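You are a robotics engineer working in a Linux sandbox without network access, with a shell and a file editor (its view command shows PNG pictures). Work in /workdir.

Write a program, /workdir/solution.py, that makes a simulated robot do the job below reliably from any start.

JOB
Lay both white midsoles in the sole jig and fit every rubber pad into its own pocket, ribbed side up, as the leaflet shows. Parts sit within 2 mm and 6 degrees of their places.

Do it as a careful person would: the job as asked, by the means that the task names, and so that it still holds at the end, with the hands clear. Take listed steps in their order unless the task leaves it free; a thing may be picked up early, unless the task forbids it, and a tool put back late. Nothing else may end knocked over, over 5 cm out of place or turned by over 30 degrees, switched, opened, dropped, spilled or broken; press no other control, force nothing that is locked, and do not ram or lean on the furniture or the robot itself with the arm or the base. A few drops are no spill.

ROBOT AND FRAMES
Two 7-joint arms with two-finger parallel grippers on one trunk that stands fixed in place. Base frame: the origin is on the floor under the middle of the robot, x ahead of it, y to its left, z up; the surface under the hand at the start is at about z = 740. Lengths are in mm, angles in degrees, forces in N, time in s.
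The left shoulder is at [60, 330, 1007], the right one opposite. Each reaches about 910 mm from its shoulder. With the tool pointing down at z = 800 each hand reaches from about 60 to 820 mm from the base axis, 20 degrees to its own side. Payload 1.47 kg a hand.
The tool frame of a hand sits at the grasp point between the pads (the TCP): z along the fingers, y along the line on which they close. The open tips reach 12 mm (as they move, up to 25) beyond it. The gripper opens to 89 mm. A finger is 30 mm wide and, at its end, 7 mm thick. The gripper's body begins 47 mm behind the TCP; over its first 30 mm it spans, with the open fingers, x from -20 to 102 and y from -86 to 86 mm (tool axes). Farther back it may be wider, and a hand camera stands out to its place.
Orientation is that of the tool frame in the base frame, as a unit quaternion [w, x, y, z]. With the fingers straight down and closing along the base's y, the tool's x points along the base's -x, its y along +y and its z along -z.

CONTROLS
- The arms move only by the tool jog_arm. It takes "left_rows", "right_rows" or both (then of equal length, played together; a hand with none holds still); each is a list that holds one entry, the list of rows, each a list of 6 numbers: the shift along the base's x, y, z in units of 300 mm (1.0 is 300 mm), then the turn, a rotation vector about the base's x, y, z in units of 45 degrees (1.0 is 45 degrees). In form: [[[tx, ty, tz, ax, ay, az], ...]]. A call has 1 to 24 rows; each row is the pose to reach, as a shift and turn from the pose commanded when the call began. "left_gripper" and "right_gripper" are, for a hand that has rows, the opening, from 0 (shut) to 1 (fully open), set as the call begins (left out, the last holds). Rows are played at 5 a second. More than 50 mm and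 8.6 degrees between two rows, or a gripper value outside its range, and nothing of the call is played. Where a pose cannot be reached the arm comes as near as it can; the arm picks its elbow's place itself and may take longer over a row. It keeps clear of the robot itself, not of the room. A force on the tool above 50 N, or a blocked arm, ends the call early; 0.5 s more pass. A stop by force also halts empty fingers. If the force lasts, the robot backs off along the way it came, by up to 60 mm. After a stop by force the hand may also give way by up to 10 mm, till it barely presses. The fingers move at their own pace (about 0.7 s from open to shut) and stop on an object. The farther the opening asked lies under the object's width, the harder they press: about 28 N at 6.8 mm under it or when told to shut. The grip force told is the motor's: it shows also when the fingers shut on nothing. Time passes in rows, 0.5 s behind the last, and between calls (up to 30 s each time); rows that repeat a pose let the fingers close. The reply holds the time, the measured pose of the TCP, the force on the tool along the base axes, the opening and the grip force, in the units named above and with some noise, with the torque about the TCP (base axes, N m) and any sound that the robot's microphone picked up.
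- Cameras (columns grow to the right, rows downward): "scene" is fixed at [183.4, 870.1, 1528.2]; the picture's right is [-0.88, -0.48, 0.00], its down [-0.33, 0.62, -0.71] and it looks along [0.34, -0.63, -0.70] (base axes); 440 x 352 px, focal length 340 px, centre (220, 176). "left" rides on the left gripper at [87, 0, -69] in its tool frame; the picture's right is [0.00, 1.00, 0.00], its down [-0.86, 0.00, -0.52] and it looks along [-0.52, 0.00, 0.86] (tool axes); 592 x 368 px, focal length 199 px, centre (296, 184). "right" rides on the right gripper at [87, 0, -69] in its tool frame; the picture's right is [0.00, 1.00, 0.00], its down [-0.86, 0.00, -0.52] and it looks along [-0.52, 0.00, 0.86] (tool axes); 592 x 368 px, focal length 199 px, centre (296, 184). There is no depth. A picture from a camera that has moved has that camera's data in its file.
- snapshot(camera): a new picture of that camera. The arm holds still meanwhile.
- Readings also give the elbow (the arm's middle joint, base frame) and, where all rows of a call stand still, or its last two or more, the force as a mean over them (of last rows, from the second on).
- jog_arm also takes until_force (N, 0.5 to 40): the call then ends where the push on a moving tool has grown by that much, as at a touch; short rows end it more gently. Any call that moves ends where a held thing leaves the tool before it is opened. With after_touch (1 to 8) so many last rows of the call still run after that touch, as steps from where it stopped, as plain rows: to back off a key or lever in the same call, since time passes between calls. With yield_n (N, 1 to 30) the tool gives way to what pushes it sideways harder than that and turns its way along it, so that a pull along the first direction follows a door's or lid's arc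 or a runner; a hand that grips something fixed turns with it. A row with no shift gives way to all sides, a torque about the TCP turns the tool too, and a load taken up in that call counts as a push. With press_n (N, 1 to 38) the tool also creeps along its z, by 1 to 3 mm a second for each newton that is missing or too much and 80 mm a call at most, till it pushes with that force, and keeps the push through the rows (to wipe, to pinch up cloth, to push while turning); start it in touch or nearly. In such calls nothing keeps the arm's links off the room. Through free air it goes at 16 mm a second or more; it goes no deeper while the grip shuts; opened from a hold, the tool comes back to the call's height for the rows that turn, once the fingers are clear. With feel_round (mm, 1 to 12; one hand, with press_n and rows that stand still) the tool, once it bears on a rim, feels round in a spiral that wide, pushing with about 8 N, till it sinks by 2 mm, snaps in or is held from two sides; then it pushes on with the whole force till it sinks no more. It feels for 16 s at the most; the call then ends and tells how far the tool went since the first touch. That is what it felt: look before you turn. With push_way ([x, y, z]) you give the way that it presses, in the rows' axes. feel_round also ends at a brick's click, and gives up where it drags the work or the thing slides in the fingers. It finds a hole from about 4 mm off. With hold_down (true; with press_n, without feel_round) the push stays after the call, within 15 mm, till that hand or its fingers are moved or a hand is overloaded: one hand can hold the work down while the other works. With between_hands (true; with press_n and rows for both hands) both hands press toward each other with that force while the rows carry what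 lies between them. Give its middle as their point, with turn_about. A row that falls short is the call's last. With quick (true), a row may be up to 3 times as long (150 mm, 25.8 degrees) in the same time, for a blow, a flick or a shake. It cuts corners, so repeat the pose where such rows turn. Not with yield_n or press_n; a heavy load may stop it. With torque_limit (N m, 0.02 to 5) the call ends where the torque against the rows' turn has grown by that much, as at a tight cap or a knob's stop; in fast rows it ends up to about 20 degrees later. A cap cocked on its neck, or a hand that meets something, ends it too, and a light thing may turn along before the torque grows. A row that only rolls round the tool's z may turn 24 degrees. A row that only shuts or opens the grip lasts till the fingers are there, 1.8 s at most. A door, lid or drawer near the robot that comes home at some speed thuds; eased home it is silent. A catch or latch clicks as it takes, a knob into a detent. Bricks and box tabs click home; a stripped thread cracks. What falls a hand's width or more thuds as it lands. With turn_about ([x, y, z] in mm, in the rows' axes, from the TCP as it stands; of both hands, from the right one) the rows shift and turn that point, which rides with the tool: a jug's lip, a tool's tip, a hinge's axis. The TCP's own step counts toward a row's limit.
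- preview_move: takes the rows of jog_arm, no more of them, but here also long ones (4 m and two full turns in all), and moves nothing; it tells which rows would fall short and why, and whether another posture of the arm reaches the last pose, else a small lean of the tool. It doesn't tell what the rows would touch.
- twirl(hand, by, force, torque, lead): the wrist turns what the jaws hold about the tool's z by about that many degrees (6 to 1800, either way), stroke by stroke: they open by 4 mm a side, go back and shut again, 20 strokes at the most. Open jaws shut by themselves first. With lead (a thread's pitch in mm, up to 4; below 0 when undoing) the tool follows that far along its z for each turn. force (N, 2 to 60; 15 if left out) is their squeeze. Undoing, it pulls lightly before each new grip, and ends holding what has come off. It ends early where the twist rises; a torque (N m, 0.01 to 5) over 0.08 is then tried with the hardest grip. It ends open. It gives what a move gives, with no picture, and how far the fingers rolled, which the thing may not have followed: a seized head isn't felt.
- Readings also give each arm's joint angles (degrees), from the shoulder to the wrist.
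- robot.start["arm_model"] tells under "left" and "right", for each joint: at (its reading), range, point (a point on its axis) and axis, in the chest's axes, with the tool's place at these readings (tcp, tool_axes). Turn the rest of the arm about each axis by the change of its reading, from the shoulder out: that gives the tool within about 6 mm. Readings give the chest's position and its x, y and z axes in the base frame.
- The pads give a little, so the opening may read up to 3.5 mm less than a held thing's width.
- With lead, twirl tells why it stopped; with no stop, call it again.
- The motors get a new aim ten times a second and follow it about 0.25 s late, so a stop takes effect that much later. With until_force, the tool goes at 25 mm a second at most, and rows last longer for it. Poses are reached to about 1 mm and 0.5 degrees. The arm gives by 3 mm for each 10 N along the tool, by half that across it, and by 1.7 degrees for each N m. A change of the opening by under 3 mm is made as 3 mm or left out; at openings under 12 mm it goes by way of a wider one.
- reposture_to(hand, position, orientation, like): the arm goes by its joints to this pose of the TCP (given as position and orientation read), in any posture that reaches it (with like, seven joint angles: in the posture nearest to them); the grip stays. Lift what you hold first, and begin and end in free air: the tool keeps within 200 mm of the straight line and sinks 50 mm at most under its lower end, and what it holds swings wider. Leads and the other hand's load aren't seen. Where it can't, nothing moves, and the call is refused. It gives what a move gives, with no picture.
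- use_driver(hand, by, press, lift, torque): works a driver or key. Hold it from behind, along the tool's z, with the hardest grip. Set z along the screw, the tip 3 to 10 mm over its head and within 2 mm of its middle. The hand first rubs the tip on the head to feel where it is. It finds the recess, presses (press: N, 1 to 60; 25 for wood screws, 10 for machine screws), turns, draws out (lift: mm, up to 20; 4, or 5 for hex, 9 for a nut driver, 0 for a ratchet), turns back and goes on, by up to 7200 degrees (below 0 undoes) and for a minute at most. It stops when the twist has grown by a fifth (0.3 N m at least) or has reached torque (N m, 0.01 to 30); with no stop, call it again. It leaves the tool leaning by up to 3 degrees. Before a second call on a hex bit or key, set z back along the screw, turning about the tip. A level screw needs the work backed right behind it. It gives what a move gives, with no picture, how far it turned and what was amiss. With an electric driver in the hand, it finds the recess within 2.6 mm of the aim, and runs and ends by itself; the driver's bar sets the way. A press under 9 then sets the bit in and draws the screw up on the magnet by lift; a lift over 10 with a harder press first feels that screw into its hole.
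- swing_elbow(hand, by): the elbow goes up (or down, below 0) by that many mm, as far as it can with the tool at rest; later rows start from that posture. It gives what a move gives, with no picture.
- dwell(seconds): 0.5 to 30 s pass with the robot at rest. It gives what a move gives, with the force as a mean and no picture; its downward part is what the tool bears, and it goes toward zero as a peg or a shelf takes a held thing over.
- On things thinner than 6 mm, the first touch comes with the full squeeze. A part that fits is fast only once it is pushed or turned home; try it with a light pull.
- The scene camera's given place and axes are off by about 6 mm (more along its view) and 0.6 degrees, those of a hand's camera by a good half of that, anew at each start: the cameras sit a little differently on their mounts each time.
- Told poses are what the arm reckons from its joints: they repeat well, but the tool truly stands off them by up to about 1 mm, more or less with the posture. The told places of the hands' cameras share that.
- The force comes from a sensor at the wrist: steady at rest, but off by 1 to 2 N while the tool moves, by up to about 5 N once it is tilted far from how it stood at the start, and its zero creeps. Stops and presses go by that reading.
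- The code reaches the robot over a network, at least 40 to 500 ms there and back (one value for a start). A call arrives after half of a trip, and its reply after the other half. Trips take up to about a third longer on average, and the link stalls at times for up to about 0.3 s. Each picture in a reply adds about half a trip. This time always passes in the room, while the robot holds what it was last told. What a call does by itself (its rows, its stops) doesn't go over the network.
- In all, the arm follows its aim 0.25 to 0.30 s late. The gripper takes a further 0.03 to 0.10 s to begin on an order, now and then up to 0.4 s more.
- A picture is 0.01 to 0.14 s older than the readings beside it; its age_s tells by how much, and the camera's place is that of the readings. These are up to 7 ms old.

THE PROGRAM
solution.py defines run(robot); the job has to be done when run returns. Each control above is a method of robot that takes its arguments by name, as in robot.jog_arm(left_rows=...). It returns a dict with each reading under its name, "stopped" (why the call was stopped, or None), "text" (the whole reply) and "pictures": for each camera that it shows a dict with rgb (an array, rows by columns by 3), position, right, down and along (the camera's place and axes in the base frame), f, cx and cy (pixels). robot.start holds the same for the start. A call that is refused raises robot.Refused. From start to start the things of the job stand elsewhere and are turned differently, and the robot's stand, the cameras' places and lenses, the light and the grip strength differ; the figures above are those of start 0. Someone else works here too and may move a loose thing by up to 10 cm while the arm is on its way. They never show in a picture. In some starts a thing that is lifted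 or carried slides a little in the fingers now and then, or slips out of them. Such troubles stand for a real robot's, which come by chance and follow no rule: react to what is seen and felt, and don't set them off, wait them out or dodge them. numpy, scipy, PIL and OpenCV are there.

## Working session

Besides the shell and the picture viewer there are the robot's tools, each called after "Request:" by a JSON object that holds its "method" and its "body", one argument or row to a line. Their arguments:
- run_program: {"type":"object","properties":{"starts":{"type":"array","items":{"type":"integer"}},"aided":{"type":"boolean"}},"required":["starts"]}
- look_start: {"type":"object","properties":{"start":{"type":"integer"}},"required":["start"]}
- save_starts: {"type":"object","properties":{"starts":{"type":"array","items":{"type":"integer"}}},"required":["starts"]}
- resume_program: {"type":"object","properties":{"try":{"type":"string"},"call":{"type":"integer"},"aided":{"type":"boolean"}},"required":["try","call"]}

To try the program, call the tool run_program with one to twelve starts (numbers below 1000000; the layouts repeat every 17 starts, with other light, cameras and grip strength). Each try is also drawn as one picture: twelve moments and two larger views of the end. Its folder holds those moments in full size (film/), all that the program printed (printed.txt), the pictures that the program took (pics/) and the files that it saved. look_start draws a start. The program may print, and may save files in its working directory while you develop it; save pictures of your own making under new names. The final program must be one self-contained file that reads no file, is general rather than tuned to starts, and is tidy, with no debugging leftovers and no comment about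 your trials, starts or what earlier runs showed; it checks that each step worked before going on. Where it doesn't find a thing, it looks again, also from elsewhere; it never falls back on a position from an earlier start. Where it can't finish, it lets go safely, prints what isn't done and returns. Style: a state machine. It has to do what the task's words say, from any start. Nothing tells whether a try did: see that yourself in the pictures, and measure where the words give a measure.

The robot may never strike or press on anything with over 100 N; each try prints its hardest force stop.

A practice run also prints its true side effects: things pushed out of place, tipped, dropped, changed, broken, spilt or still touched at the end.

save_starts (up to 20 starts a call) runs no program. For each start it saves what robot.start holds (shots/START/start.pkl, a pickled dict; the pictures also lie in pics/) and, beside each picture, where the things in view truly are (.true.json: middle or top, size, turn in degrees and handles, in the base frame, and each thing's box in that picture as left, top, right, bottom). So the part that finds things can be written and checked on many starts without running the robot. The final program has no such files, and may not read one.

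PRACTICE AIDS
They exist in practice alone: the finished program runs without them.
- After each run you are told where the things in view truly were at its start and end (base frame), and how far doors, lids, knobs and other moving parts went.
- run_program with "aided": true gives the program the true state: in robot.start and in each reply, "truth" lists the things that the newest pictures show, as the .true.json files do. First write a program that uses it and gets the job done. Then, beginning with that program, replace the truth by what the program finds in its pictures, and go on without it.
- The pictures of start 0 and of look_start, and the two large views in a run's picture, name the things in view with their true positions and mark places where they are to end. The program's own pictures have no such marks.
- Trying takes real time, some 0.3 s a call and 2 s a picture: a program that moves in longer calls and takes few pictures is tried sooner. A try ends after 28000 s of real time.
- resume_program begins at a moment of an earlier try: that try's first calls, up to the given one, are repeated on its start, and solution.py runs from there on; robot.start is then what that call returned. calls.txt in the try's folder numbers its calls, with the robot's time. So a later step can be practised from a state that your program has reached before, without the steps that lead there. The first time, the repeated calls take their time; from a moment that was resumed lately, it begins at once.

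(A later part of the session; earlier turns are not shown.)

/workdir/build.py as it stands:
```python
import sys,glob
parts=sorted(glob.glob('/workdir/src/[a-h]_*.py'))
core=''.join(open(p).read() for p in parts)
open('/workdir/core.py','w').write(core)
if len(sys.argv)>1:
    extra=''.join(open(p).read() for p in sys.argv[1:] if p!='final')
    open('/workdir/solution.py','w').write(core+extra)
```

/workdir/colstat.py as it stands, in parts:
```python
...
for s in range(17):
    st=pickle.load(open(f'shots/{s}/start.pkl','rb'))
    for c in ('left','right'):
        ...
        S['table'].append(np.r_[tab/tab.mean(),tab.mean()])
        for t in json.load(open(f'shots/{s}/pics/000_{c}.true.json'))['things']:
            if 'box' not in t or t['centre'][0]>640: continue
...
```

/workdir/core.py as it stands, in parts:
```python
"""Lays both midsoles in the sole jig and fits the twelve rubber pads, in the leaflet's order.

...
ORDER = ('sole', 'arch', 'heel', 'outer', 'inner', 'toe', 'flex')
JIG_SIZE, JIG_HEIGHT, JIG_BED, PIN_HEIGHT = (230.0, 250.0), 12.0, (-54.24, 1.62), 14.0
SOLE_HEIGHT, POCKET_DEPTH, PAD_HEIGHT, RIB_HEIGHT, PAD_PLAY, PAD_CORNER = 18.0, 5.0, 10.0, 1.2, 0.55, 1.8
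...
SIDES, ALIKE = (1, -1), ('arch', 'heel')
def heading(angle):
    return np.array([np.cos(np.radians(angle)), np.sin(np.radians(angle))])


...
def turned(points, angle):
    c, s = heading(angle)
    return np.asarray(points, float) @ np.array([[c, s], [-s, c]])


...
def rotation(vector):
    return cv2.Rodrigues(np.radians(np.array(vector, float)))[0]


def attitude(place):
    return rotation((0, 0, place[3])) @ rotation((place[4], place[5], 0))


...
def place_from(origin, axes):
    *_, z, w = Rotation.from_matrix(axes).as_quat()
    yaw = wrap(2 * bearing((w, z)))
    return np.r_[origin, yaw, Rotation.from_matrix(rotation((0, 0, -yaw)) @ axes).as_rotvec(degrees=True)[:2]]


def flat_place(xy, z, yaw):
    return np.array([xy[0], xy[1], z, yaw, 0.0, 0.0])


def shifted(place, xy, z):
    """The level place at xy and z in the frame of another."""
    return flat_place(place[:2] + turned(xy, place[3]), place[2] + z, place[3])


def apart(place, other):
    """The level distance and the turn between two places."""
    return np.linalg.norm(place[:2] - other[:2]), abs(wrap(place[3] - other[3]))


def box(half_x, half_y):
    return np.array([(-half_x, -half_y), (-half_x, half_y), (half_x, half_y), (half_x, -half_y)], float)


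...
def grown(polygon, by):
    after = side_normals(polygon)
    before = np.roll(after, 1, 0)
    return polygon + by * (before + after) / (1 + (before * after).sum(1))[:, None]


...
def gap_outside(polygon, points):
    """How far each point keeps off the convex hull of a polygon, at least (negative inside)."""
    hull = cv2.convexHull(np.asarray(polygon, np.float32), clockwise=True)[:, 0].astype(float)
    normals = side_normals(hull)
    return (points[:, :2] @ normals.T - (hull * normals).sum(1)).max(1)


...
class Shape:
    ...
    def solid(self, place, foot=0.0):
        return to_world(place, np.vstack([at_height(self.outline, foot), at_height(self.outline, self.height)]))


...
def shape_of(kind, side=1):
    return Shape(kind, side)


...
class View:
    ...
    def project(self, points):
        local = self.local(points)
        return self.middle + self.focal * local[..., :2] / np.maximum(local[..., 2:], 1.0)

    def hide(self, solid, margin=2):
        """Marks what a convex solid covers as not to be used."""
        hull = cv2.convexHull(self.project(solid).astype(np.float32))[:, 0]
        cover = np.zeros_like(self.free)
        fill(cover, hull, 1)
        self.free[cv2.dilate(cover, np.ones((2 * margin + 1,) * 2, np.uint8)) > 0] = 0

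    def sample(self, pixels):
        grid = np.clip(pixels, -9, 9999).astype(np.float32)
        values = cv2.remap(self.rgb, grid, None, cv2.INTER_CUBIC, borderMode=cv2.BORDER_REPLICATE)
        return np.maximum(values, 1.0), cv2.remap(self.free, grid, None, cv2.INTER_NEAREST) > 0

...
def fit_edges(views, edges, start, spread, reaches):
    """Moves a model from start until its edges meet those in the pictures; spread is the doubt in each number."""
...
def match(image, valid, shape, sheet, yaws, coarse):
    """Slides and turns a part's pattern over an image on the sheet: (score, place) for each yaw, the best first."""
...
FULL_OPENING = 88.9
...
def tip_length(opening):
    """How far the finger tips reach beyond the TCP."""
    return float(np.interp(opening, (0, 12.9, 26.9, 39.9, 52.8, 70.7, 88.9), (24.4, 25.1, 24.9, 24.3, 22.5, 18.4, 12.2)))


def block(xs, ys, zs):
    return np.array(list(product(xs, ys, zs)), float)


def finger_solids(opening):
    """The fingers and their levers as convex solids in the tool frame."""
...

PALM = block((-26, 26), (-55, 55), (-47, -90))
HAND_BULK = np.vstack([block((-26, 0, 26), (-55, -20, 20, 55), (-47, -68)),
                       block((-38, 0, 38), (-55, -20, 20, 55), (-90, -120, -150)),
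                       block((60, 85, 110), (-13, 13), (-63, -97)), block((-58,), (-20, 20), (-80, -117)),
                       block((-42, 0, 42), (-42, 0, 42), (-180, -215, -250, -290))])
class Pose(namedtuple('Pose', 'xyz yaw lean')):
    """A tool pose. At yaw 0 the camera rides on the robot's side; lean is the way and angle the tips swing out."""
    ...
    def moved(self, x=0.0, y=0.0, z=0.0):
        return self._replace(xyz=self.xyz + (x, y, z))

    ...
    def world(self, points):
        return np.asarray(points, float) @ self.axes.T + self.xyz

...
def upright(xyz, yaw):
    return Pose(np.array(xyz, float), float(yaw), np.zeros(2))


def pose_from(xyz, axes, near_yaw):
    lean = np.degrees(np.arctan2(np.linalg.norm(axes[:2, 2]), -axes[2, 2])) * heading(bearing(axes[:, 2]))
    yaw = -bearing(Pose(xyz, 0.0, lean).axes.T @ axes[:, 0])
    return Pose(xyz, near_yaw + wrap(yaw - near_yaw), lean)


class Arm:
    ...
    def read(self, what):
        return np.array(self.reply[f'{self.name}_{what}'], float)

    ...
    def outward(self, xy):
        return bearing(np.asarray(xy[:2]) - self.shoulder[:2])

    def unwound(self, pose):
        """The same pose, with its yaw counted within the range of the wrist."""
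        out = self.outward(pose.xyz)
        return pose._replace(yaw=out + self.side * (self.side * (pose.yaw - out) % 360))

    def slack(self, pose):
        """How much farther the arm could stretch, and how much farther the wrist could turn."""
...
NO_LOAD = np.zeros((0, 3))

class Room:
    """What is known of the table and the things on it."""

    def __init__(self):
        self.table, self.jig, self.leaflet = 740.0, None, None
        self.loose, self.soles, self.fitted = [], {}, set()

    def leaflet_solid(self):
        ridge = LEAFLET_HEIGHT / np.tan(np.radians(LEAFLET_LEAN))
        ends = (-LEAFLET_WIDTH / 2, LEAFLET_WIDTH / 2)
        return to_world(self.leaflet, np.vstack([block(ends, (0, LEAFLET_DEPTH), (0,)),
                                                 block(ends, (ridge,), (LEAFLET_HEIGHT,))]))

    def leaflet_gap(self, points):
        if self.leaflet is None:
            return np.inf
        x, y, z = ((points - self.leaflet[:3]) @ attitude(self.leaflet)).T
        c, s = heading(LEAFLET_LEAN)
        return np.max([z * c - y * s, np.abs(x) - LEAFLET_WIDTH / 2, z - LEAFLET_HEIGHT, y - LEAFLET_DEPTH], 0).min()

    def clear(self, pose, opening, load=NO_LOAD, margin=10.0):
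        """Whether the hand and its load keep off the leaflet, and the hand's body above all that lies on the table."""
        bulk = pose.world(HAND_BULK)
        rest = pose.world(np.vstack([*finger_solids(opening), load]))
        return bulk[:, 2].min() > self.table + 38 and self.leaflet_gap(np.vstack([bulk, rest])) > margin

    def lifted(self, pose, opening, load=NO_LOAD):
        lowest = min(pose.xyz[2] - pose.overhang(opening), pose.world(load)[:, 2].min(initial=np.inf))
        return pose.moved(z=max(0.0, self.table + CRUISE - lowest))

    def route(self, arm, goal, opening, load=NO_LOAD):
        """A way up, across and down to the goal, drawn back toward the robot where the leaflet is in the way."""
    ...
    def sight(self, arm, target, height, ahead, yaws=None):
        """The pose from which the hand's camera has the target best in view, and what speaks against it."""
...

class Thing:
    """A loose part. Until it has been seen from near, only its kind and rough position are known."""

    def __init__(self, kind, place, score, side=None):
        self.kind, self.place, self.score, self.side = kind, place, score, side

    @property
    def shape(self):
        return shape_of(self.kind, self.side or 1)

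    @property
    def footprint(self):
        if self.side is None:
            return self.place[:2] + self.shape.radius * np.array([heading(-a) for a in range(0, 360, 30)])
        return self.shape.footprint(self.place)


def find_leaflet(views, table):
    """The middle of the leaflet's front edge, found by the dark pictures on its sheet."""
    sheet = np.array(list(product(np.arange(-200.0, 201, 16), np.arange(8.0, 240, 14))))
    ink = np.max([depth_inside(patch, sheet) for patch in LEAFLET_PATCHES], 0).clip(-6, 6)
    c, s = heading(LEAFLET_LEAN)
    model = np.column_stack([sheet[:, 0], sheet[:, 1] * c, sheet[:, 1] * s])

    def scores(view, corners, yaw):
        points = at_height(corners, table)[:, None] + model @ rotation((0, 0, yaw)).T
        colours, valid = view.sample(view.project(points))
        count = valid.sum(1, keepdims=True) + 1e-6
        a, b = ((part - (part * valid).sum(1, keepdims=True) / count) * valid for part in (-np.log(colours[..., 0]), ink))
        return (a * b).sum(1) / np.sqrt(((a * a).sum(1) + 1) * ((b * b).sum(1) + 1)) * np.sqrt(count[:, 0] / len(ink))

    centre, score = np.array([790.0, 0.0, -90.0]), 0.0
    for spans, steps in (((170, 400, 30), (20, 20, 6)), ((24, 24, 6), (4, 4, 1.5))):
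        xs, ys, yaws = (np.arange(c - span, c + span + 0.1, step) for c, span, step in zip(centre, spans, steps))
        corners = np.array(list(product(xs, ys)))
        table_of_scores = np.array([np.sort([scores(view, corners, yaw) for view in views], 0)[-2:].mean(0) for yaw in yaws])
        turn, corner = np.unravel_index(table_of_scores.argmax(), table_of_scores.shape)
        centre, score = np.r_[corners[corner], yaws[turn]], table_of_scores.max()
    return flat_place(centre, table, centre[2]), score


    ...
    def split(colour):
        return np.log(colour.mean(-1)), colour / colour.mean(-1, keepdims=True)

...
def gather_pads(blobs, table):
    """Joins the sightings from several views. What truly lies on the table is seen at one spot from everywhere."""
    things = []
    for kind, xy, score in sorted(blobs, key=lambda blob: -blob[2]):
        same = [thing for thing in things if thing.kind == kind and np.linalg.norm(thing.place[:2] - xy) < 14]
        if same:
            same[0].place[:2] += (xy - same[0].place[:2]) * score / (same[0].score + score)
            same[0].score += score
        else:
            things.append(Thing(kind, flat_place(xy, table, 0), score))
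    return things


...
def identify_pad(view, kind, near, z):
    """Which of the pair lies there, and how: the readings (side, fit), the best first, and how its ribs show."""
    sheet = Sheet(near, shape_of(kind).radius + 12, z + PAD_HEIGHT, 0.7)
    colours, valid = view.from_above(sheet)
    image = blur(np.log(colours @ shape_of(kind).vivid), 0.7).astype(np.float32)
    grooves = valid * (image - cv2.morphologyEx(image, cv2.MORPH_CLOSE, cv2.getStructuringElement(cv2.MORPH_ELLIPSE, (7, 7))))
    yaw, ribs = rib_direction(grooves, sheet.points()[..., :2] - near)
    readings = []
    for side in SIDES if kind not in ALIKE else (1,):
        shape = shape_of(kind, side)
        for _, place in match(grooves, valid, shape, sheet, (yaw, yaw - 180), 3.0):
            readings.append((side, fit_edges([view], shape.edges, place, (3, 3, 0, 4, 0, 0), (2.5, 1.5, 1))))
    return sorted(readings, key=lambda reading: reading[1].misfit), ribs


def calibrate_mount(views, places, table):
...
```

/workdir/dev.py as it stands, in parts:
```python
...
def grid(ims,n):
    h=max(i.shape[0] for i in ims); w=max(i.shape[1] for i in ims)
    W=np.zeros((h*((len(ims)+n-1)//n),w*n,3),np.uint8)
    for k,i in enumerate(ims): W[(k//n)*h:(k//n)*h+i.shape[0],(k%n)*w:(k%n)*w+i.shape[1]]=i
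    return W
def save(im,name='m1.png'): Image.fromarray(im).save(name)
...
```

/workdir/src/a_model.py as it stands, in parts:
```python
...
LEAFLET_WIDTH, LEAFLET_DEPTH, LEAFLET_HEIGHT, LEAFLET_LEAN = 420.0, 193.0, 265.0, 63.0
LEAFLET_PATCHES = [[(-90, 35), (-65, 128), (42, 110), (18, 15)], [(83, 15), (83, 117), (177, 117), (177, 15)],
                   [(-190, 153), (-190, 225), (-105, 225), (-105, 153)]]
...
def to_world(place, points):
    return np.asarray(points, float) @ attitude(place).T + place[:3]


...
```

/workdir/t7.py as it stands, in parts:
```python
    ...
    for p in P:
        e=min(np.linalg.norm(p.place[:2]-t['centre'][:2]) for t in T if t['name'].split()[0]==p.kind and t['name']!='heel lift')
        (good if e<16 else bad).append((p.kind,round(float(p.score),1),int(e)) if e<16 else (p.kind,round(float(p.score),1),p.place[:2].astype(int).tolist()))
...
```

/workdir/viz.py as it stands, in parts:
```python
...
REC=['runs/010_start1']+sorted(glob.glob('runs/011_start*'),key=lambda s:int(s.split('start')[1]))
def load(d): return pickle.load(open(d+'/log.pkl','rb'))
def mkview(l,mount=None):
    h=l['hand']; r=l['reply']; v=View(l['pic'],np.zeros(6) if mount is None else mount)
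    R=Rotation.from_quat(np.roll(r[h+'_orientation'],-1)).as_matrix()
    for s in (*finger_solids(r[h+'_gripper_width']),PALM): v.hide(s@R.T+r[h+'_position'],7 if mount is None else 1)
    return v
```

```bash
cd /workdir && python - <<'EOF'
p='src/e_find.py'; s=open(p).read()
old=s[s.index("        for _, place in match(grooves"):s.index("    return sorted(readings")]
new='''        for _, place in match(grooves, valid, shape, sheet, (yaw, yaw - 180), 3.0):
            fits = [fit_edges([view], shape.edges, shifted(place, (along, 0), 0), (3, 3, 0, 4, 0, 0), (2, 1.5, 1))
                    for along in (-2, 0, 2)]
            readings.append((side, min(fits, key=lambda fit: fit.misfit)))
'''
s=s.replace(old,new)
old=s[s.index("class Thing:"):s.index("def find_leaflet")]
s=s.replace(old,'')
s=s.replace("np.linalg.norm(thing.place[:2] - xy) < 14","np.linalg.norm(thing.place[:2] - xy) < 22")
s=s.replace('''            same[0].place[:2] += (xy - same[0].place[:2]) * score / (same[0].score + score)
            same[0].score += score
''','''            gap = xy - same[0].place[:2]
            score *= np.exp(-(gap @ gap) / 20 ** 2)
            same[0].place[:2] += gap * score / (same[0].score + score)
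            same[0].score += score
''')
open(p,'w').write(s)

p='src/d_room.py'; s=open(p).read()
old=s[s.index("class Room:"):s.index("    def leaflet_solid")]
new='''class Thing:
    """A loose part. Until a pad has been seen from near, only its kind and rough position are known."""

    def __init__(self, kind, place, score=1.0, side=None):
        self.kind, self.place, self.score, self.side = kind, place, score, side
        self.failed_grips = Counter()

    @property
    def shape(self):
        return shape_of(self.kind, self.side or 1)

    @property
    def footprint(self):
        if self.side is None:
            return self.place[:2] + self.shape.radius * np.array([heading(-a) for a in range(0, 360, 30)])
        return self.shape.footprint(self.place)


class Room:
    """What is known of the table and the things on it."""

    def __init__(self):
        self.table, self.jig, self.leaflet = 740.0, None, None
        self.loose, self.soles, self.fitted, self.blocked_spots = [], {}, set(), []

    def open_sides(self, kind):
        return [side for side in SIDES if (kind, side) not in self.fitted]

    def seat(self, kind, side):
        """The place where a part belongs."""
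        if kind == 'sole':
            return shifted(self.jig, shape_of(kind, side).seat, JIG_HEIGHT)
        return shifted(self.soles[side], shape_of(kind, side).seat, SOLE_HEIGHT - POCKET_DEPTH)

    def hide_fitted(self, view, kinds, but=None):
        for kind, side in self.fitted - {but}:
            if kind in kinds:
                view.hide(shape_of(kind, side).solid(self.seat(kind, side), 0 if kind == 'sole' else POCKET_DEPTH), 1)

    def obstacles(self, but):
        """Outlines and heights of all that lies on the table."""
        jig = shape_of('jig')
        found = [(thing.footprint, thing.place[2] + thing.shape.height) for thing in self.loose if thing is not but]
        found += [(self.jig[:2] + turned(grown(bed, 7), self.jig[3]), self.table + 35) for bed in jig.beds.values()]
        return [*found, (jig.footprint(self.jig), self.table + JIG_HEIGHT)]

    def finger_gap(self, pose, opening, but):
        """How much room the fingers have beside them."""
        tip, face = tip_length(opening), opening / 2
        finger = np.vstack([block(range(-15, 16, 6), (face, face + 7), tip - np.array([0, 4, 8])),
                            block(range(-15, 16, 6), (face, face + 12.5), tip - np.array([11, 20, 30, 40]))])
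        points = pose.world(np.vstack([finger, finger * (1, -1, 1)]))
        return min(gap_outside(outline, points[points[:, 2] < top + 2]).min(initial=99.0)
                   for outline, top in self.obstacles(but))

    def free_spots(self, radius, but):
        """Spots around the jig with bare table within that radius."""
        spots = np.array(list(product(np.arange(300.0, 760, 20), self.jig[1] + np.arange(-340.0, 341, 20))))
        outlines = [outline for outline, _ in self.obstacles(but)] + [xy + box(30, 30) for xy in self.blocked_spots]
        if self.leaflet is not None:
            outlines.append(self.leaflet_solid()[:, :2])
        return spots[np.min([gap_outside(outline, spots) for outline in outlines], 0) > radius]

'''
s=s.replace(old,new)
open(p,'w').write(s)
EOF
cat > src/f_plan.py <<'EOF'


# ---------------------------------------------------------------- planning a move

SEAT_DEPTHS = {'sole': 12.0, 'flex': 3.3}  # how far down the fingers reach; a pad's pocket leaves them 4.5
PAD_SEAT_DEPTH, FIRM_DEPTH = 4.5, 8.0
SHIFT_COST = 3.0

Plan = namedtuple('Plan', 'hold goal side')  # side is None where the part is only shifted on the table


class Hold(namedtuple('Hold', 'arm shape grip flip pitch depth')):
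    """A way to take a part: flip turns the hand round, pitch leans it about the line on which the fingers close."""

    @property
    def opening(self):
        return min(self.grip.width + 12, FULL_OPENING)

    def pose(self, place):
        yaw = place[3] + self.grip.line - 90 + self.flip
        pose = Pose(np.zeros(3), yaw, self.pitch * heading(yaw))
        face = pose.world(FINGER_FACE + (0, 0, tip_length(self.grip.width)))
        lowest = face[:, 2].min()
        middle = face[face[:, 2] < lowest + self.depth, :2].mean(0)
        xy = place[:2] + turned(self.grip.point, place[3]) - middle
        return self.arm.unwound(pose.moved(*xy, place[2] + self.shape.height - self.depth - lowest))


class Load:
    """A part as it sits between the fingers."""

    def __init__(self, shape, place, pose):
        self.shape = shape
        self.origin, self.axes = (place[:3] - pose.xyz) @ pose.axes, pose.axes.T @ attitude(place)
        self.points = (shape.solid(place) - pose.xyz) @ pose.axes

    def place(self, pose):
        return place_from(pose.world(self.origin), pose.axes @ self.axes)

    def pose(self, place, tilt):
        axes = rotation((tilt[1], -tilt[0], 0)) @ attitude(place) @ self.axes.T
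        return pose_from(place[:3] - axes @ self.origin, axes, 0.0)


def workable(room, arm, pose, opening, load=NO_LOAD, spare=0.0):
    """Whether the hand can take this pose, and come straight down to it."""
    return all(min(arm.slack(at)) >= spare and room.clear(at, opening, load)
               for at in (pose, room.lifted(pose, opening, load)))


def putting_pose(room, arm, load, place, opening, spare=0.0):
    """The pose that brings the load to a place, and by how much the load has to tilt for the arm to reach."""
    for tilt in (0, 1.5, 3, 4.5, 6, 8, 10):
        pose = arm.unwound(load.pose(place, tilt * heading(arm.outward(place))))
        if workable(room, arm, pose, opening, load.points, spare):
            return pose, tilt
    return None, np.inf


def picking_cost(room, thing, hold):
    pose = hold.pose(thing.place)
    if not workable(room, hold.arm, pose, hold.opening, spare=3):
        return np.inf
    on_table = thing.place[2] < room.table + 3
    squeeze = max(0.0, 3 - room.finger_gap(pose, hold.opening, thing)) if on_table else 0.0
    return 2.0 * thing.failed_grips[hold.grip.line] + 0.8 * squeeze


def seatings(room, arms, thing):
    """The holds with which a part can go into a seat, the easiest first: (cost, plan)."""
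    shape, found = thing.shape, []
    sides = room.open_sides(thing.kind) if thing.kind in ALIKE else [thing.side]
    for side, arm, flip, pitch in product(sides, arms, (0, 180), (0, -8, 8, -16, 16, -24, 24)):
        hold = Hold(arm, shape, shape.grips[0], flip, pitch, SEAT_DEPTHS.get(thing.kind, PAD_SEAT_DEPTH))
        seat = room.seat(thing.kind, side)
        pose, tilt = putting_pose(room, arm, Load(shape, seat, hold.pose(seat)), seat, hold.opening, spare=3)
        if pose is not None:
            winding = abs(arm.side * (pose.yaw - arm.outward(seat)) - 180)
            cost = 0.3 * abs(pitch) + tilt * (2 if thing.kind == 'flex' else 1)
            found.append((cost + 0.004 * apart(thing.place, seat)[0] + 0.003 * winding, Plan(hold, seat, side)))
    return sorted(found, key=lambda option: option[0])


def shifting_goal(room, hold, place, thing, then=None):
    """A free place near by where a part in this hold can be laid, to be taken up again with another."""
    spots = room.free_spots(hold.shape.radius + 24, thing)
    for spot in spots[np.argsort(np.linalg.norm(spots - place[:2], axis=1))]:
        for turn in (0, -25, 25, -50, 50):
            goal = flat_place(spot, room.table, place[3] + hold.arm.outward(spot) - hold.arm.outward(place) + turn)
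            if all(workable(room, way.arm, way.pose(goal), way.opening, spare=15) for way in (then, hold) if way):
                return goal
    return None


def plan_move(room, arms, thing):
    """Takes a part straight to its seat if it lies well for that, or else to a place where it does."""
    options = seatings(room, arms, thing)
    if not options:
        return None
    cost, direct = min(((cost + picking_cost(room, thing, plan.hold), plan) for cost, plan in options),
                       key=lambda option: option[0])
    if thing.place[2] > room.table + 3:
        cost = np.inf
    if cost <= options[0][0] + SHIFT_COST:
        return direct
    shape, shifts = thing.shape, []
    depth = SEAT_DEPTHS['sole'] if thing.kind == 'sole' else FIRM_DEPTH
    for pitch in range(0, 51, 5):
        for arm, grip, flip, sign in product(arms, shape.grips, (0, 180), (-1, 1)[:1 + (pitch > 0)]):
            hold = Hold(arm, shape, grip, flip, sign * pitch, depth)
            extra = 0.1 * pitch + (0 if grip is shape.grips[0] else 1 + 0.02 * grip.width)
            shifts.append((extra + picking_cost(room, thing, hold), hold))
        if min(option[0] for option in shifts) < 0.1 * pitch:
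            break
    for effort, hold in sorted(shifts, key=lambda option: option[0])[:6]:
        goal = shifting_goal(room, hold, thing.place, thing, options[0][1].hold) if effort < np.inf else None
        if goal is not None:
            return Plan(hold, goal, None)
    return direct if cost < np.inf else None
EOF
python - <<'EOF'
p='/workdir/src/c_arm.py'; s=open(p).read()
s=s.replace("PALM = block(","FINGER_FACE = block(np.arange(-15, 15.1), (0,), np.arange(-12, 0.1, 0.5))\nPALM = block(")
open(p,'w').write(s)
EOF
python build.py
cat > t10.py <<'EOF'
# offline planner check on the true layouts
from core import *
import json,pickle,sys,time,glob
np.set_printoptions(linewidth=200,suppress=True,precision=0)
class Fake: pass
def layout(s):
    seen={}
    for c in ['scene','left','right']:
        for t in json.load(open(f'shots/{s}/pics/000_{c}.true.json'))['things']: seen[(t['name'],tuple(t['centre']))]=t
    for d in glob.glob(f'runs/01[01]_start{s}'):
        for t in pickle.load(open(d+'/log.pkl','rb'))['things']:
            if t['name']=='leaflet': seen[(t['name'],tuple(t['centre']))]=t
    return list(seen.values())
def sim(s,rng,jitter=0,verbose=True):
    r=Fake(); r.start=pickle.load(open(f'shots/{s}/start.pkl','rb')); arms=[Arm(r,n) for n in('left','right')]
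    T=layout(s); room=Room(); j=[t for t in T if t['name']=='sole jig'][0]; room.jig=flat_place(j['centre'],740,j['yaw'])
    lf=[t for t in T if t['name']=='leaflet' and abs(t['centre'][1]-j['centre'][1])<200]
    room.leaflet=shifted(flat_place(lf[0]['centre'],740,lf[0]['yaw']),(0,-96.5),0) if lf else flat_place(room.jig[:2]+(185,0),740,-90)
    for k in ORDER:
        L=[t for t in T if t['name'].split()[0]==('midsole' if k=='sole' else k) and t['name']!='heel lift']
        sides=rng.permutation([1,-1])
        for t,sd in zip(L,sides): room.loose.append(Thing(k,flat_place(t['centre'],740,t['yaw']+(rng.uniform(-180,180) if jitter and k!='sole' else 0)),1,1 if k in ALIKE else int(sd)))
    out=[]
    for th in list(room.loose):
        for n in range(3):
            c=th.place[:3]+(0,0,10); sg=min((room.sight(a,c,120,20) for a in arms),key=lambda x:x[1])
            p=plan_move(room,arms,th)
            if p is None: out.append(f'{th.kind}@{th.place[:2]} NOPLAN'); break
            h=p.hold; a=h.arm; g=h.pose(th.place); ld=Load(h.shape,th.place,g); put,tilt=putting_pose(room,a,ld,p.goal,h.opening)
            msg=''
            if sg[0] is None: msg+=' NOSIGHT'
            a.aim=a.unwound(upright((480,470*a.side,950),0))
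            if room.route(a,room.lifted(g,h.opening),h.opening) is None: msg+=' NOROUTE1'
            a.aim=g
            if put is None or room.route(a,room.lifted(put,h.opening,ld.points),h.opening,ld.points) is None: msg+=' NOROUTE2'
            fg=room.finger_gap(g,h.opening,th)
            if msg or (verbose and (h.pitch or tilt or fg<3)): out.append(f"{th.kind}{th.place[:2]}{a.name[0]} p{h.pitch} t{tilt} l{int(h.grip.line)}"+(f' gap{fg:.0f}' if fg<3 else '')+(f'->{p.goal[:2]}' if p.side is None else '')+msg)
            elif verbose and p.side is None: out.append(f'{th.kind}->{p.goal[:2]}')
            th.place=p.goal
            if p.side is not None:
                room.loose.remove(th); room.fitted.add((th.kind,p.side))
                if th.kind=='sole': room.soles[p.side]=p.goal
                break
        else: out.append(th.kind+' LOOP')
    return room,out
if __name__=='__main__':
    for s in range(17):
        t0=time.time(); room,out=sim(s,np.random.default_rng(s+int(sys.argv[1])),int(sys.argv[1]),len(sys.argv)<3); print(s,room.jig[[0,1,3]],len(room.fitted),round(time.time()-t0),'; '.join(out))
EOF
python t10.py 0
```

```text
0 [590. 160. -90.] 14 5 heel[743. 335.]l p-15 t0 l90->[720. 340.]; outer[ 778. -110.]r p-10 t0 l0->[640. -60.]; inner[ 855. -191.]r p-40 t0 l-103->[640. -60.]; flex->[ 580. -120.]
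1 [590.  10. -90.] 14 3 outer[755. -11.]l p-30 t0 l-103->[ 680. -170.]; toe[ 889. -348.]r p-35 t0 l6->[ 540. -170.]
2 [590. 110. -90.] 14 3 outer[ 757. -161.]r p-8 t0 l-103; toe[ 893. -174.]r p-45 t0 l-103->[620. -70.]; flex->[ 500. -210.]
3 [590. 160. -90.] 14 4 inner[812. -92.]r p20 t0 l6->[620. -60.]; toe->[ 580. -140.]; flex->[640. -60.]; flex[785. 516.]l p-10 t0 l103->[740. 480.]
4 [590. -40. -90.] 14 4 heel[822. 382.]l p-15 t0 l90->[560. 140.]; heel[ 770. -425.]r p-8 t0 l90; inner[793. 248.]l p10 t0 l-103->[560. 140.]; toe->[520. 200.]
5 [590. -40. -90.] 14 4 heel[ 873. -390.]r p-30 t0 l174->[ 480. -220.]; outer[ 819. -301.]r p15 t0 l0->[ 740. -300.]
6 [ 627.  130. -174.] 14 3 heel[ 796. -215.]r p10 t0 l90->[640. -50.]; inner->[ 500. -210.]; toe[ 678. -182.]r p-8 t0 l103; flex->[ 560. -150.]; flex[850. 396.]l p-30 t0 l-103->[740. 390.]
7 [590.  10. -90.] 14 3 outer[829. 296.]l p25 t0 l-103->[520. 190.]; outer[ 809. -257.]r p-10 t0 l103->[ 540. -170.]
8 [640.  60. -90.] 14 4 outer[ 772. -147.]r p10 t0 l103->[ 580. -120.]; inner[ 786. -211.]r p-10 t0 l103->[ 580. -120.]; inner[831. 408.]l p-40 t0 l-103->[740. 400.]; toe->[500. 280.]; toe[500. 280.]r p-16 t0 l-103; toe->[ 540. -180.]; flex[ 659. -199.]r p8 t0 l-103
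9 [590. -40. -90.] 14 3 heel[ 920. -377.]r p-45 t0 l168->[ 740. -380.]; outer[449. 308.]l p0 t1.5 l-103; outer[ 801. -308.]r p-10 t0 l103->[ 480. -220.]
10 [590.  60. -90.] 14 4 arch[798. 444.]l p15 t0 l90->[420. 240.]; outer[ 802. -205.]r p15 t0 l174->[ 580. -120.]; toe->[ 400. -280.]; flex[778. 335.]l p8 t0 l103
11 [590. -40. -90.] 13 4 inner@[ 901. -300.] NOPLAN; inner[803. 237.]l p10 t0 l162->[740. 180.]; toe->[440. 260.]; flex->[560. 140.]
12 [590.  10. -90.] 14 3 outer[ 864. -382.]r p-25 t0 l103->[ 540. -170.]; toe->[460. 230.]; flex[ 638. -374.]r p8 t0 l103
13 [640.  10. -90.] 14 4 heel[ 847. -368.]r p-20 t0 l90->[ 540. -170.]; inner[ 903. -229.]r p-45 t0 l60->[ 540. -170.]; inner[891. 371.]l p-35 t0 l120->[520. 190.]; toe->[440. 290.]; toe[440. 290.]r p-8 t0 l-103; toe->[ 480. -250.]; toe[ 480. -250.]l p-8 t0 l103
14 [590.  60. -90.] 14 3 arch[878. 301.]l p-35 t0 l90->[460. 240.]; flex->[ 480. -220.]; flex[872. 370.]l p-35 t0 l-103->[460. 240.]
15 [590.  60. -90.] 14 3 heel[ 805. -278.]r p15 t0 l90->[ 740. -280.]; outer->[ 400. -280.]
16 [590.  60. -90.] 14 3 toe[810. 387.]l p15 t0 l103->[740. 380.]; toe[ 843. -177.]r p-45 t0 l156->[ 740. -180.]; flex->[ 460. -240.]
```

```bash
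cd /workdir && cat > t11.py <<'EOF'
from t10 import *
np.set_printoptions(precision=1)
s=11; r=Fake(); r.start=pickle.load(open(f'shots/{s}/start.pkl','rb')); arms=[Arm(r,n) for n in('left','right')]
room,_=sim(s,np.random.default_rng(11)); print(room.leaflet,[ (t['centre'],t['yaw']) for t in layout(s) if t['name']=='leaflet'])
th=room.loose[0]; a=arms[1]; print(th.place)
for side in SIDES:
  th.side=side; R=[]
  for grip,flip,p in product(th.shape.grips,(0,180),range(-65,66,5)):
    h=Hold(a,th.shape,grip,flip,p,8); pose=h.pose(th.place)
    gap=min(room.leaflet_gap(q.world(np.vstack([HAND_BULK,*finger_solids(h.opening)]))) for q in (pose,room.lifted(pose,h.opening)))
    R.append((min(gap-10,a.slack(pose)[0]-3,a.slack(pose)[1]-3,pose.world(HAND_BULK)[:,2].min()-778),grip.line,flip,p,pose.yaw,gap,*a.slack(pose),pose.world(HAND_BULK)[:,2].min()-740))
  print(np.array(sorted(R)[::-1][:6]))
EOF
python t11.py
```

```text
[792.5 -40.  740.  -90.    0.    0. ] [([889.0, -40.0, 873.0], -90.0)]
[ 901. -300.  740.  122.    0.    0.]
[[  -1.7    0.   180.   -50.  -148.     9.3   17.1  112.2   36.3]
 [  -3.5    0.   180.   -45.  -148.     6.5    9.7  114.8   44.9]
 [  -6.4    0.   180.   -40.  -148.     3.6    0.6  117.4   49.8]
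 [  -7.9  174.     0.   -50.  -154.     2.1   22.7  123.    36.3]
 [ -10.2  174.     0.   -45.  -154.    -0.2   15.2  125.1   44.9]
 [ -11.2  174.     0.   -55.  -154.     4.3   28.3  120.8   26.8]]
[[  -1.7    6.   180.   -50.  -142.    15.4    7.   101.9   36.3]
 [  -1.7    0.   180.   -50.  -148.     9.1   17.2  112.2   36.3]
 [  -3.     6.   180.   -45.  -142.    12.2    0.   104.9   44.9]
 [  -3.7    0.   180.   -45.  -148.     6.3    9.8  114.8   44.9]
 [  -6.6    0.   180.   -40.  -148.     3.4    0.7  117.4   49.8]
 [  -7.7   12.   180.   -50.  -136.    17.    -4.7   91.8   36.3]]
```

```bash
cd /workdir && cat > t12.py <<'EOF'
from viz import *
import time
np.set_printoptions(linewidth=200,suppress=True,precision=1)
M=pickle.load(open('mounts.pkl','rb')); ims=[]
for d in REC:
    D=load(d); S=[l for l in D['log'] if l['tag']=='survey']; T=D['things']
    V=[mkview(S[i],M[d,S[i]['hand']]) for i in (0,1,2,3,7,8,9,10)]
    tl=[t for t in T if t['name']=='leaflet'][0]; tr=shifted(flat_place(tl['centre'],740,tl['yaw']),(0,-96.5),0)
    t0=time.time(); p,sc=find_leaflet([V[i] for i in (1,2,5,6)],740.)
    print(d,(p-tr)[[0,1,3]],round(sc,2),round(time.time()-t0,1))
    if len(ims)<4:
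        room=Room(); room.leaflet=tr
        for v in (V[1],V[5]):
            im=v.rgb.astype(np.uint8).copy(); P=room.leaflet_solid()
            for a,b in ((0,2),(0,4),(2,5),(4,5),(1,4),(3,5)):
                q=v.project(np.linspace(P[a],P[b],30))
                for x in q: cv2.circle(im,tuple(np.round(x).astype(int).tolist()),1,(255,0,0),-1)
            ims.append(im)
dev.save(cv2.resize(dev.grid(ims,2),None,fx=1.4,fy=1.4))
EOF
python t12.py
```

```text
runs/010_start1 [ 3.5  2.  -1.5] 0.68 3.0
runs/011_start0 [ 8.5  1.7 -1. ] 0.66 2.3
runs/011_start2 [ 3.5  2.7 -1. ] 0.67 2.2
runs/011_start3 [ 4.3  0.7 -1. ] 0.66 2.6
runs/011_start4 [ 7.6  5.6 -1. ] 0.67 2.7
runs/011_start5 [ 4.5  1.7 -1. ] 0.67 2.1
runs/011_start6 [ 3.4  0.4 -0.5] 0.7 1.8
runs/011_start8 [ 8.4  1.6 -1. ] 0.66 2.5
runs/011_start9 [ 3.4  3.4 -2. ] 0.7 2.6
runs/011_start11 [ 3.5  0.  -1.5] 0.7 2.5
runs/011_start13 [ 4.8  2.8 -1. ] 0.68 2.4
runs/011_start14 [ 6.4 -2.4 -1. ] 0.68 2.5
runs/011_start16 [ 5.8  1.2 -0.5] 0.7 2.8
```

View /workdir/m1.png

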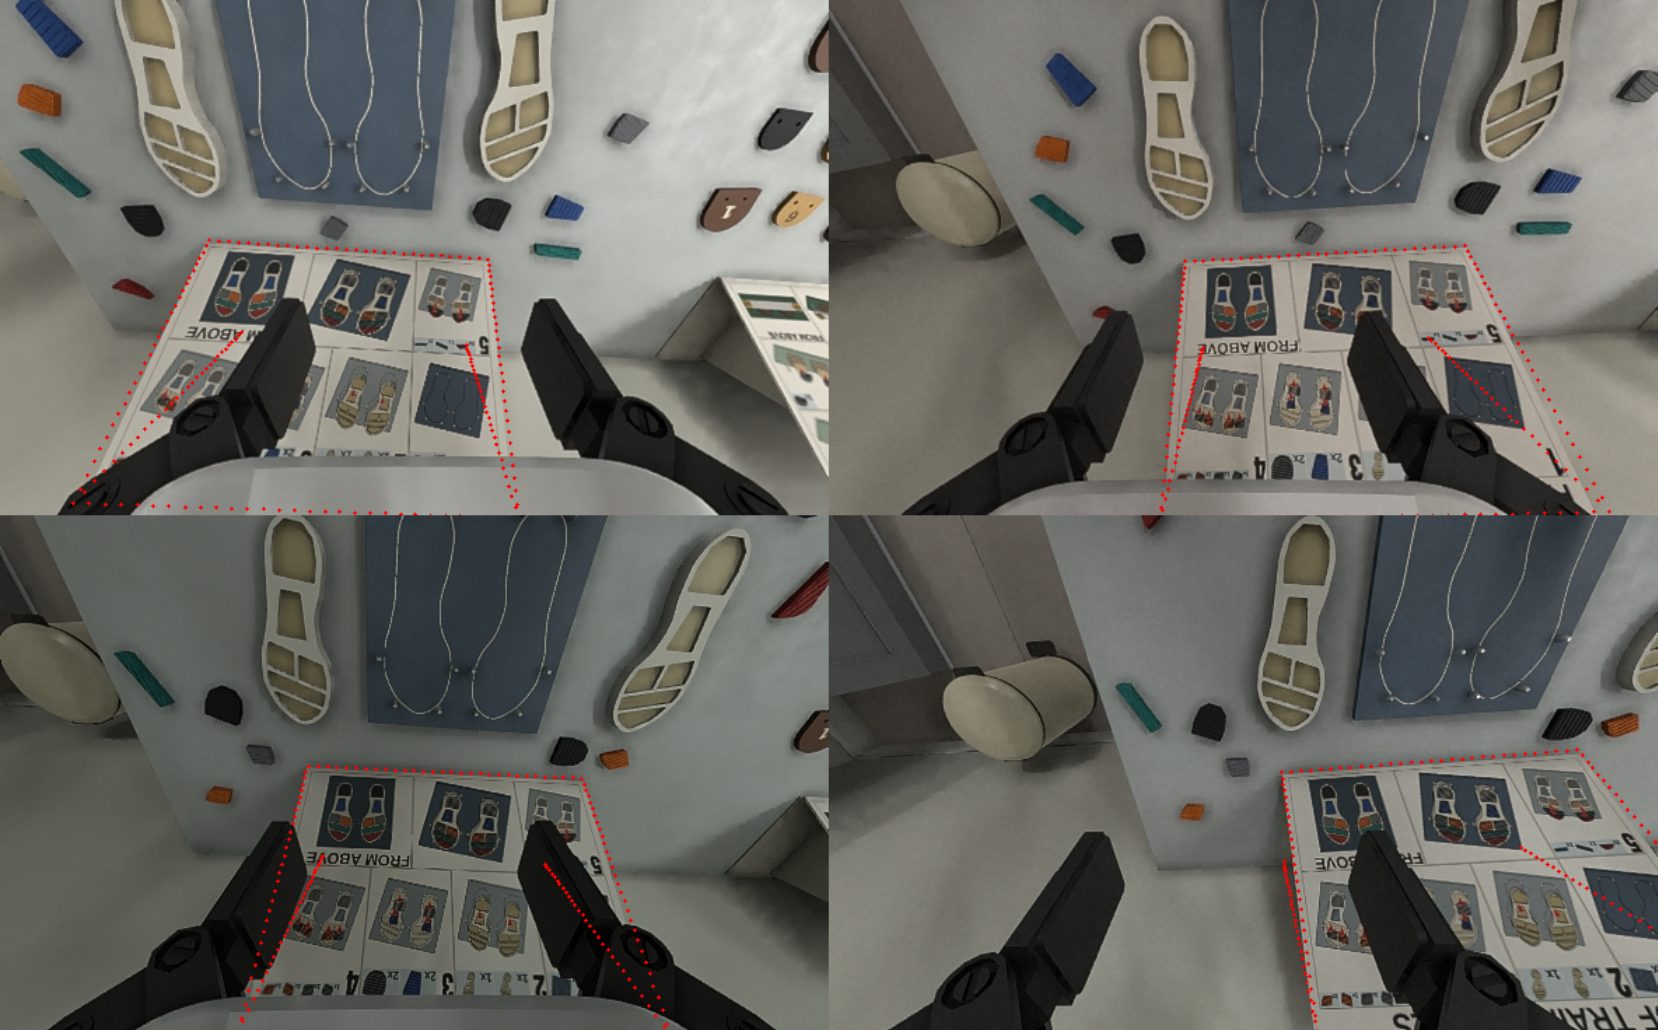

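```bash
cd /workdir && cat > t13.py <<'EOF'
from viz import *
M=pickle.load(open('mounts.pkl','rb')); acc=0;cnt=0
u,w=np.meshgrid(np.arange(-220,220,.33),np.arange(300,-10,-.33)); c,s=heading(LEAFLET_LEAN)
P=np.dstack([u,w*c,w*s])
for d in REC:
    D=load(d); S=[l for l in D['log'] if l['tag']=='survey']; T=D['things']
    tl=[t for t in T if t['name']=='leaflet'][0]; tr=shifted(flat_place(tl['centre'],740,tl['yaw']),(0,-96.5),0)
    for i in (1,8):
        v=mkview(S[i],M[d,S[i]['hand']]); col,val=v.sample(v.project(to_world(tr,P)))
        acc=acc+col/np.percentile(col[val],80,axis=0)*val[...,None]; cnt=cnt+val[...,None]
im=np.clip(acc/(cnt+1e-6)*220,0,255).astype(np.uint8)
f=lambda p:(int((p[0]+220)/.33),int((300-p[1])/.33))
for x in range(-200,201,50): cv2.putText(im,str(x),f((x,-8)),0,.5,(255,0,0),1); cv2.line(im,f((x,-3)),f((x,3)),(255,0,0))
for y in range(0,300,50): cv2.putText(im,str(y),f((-220,y)),0,.5,(255,0,0),1); cv2.line(im,f((-213,y)),f((-207,y)),(255,0,0))
for p in LEAFLET_PATCHES: cv2.polylines(im,[np.array([f(q) for q in p])],True,(0,255,0),1)
dev.save(im)
EOF
python t13.py
```

```text
(no output)
```

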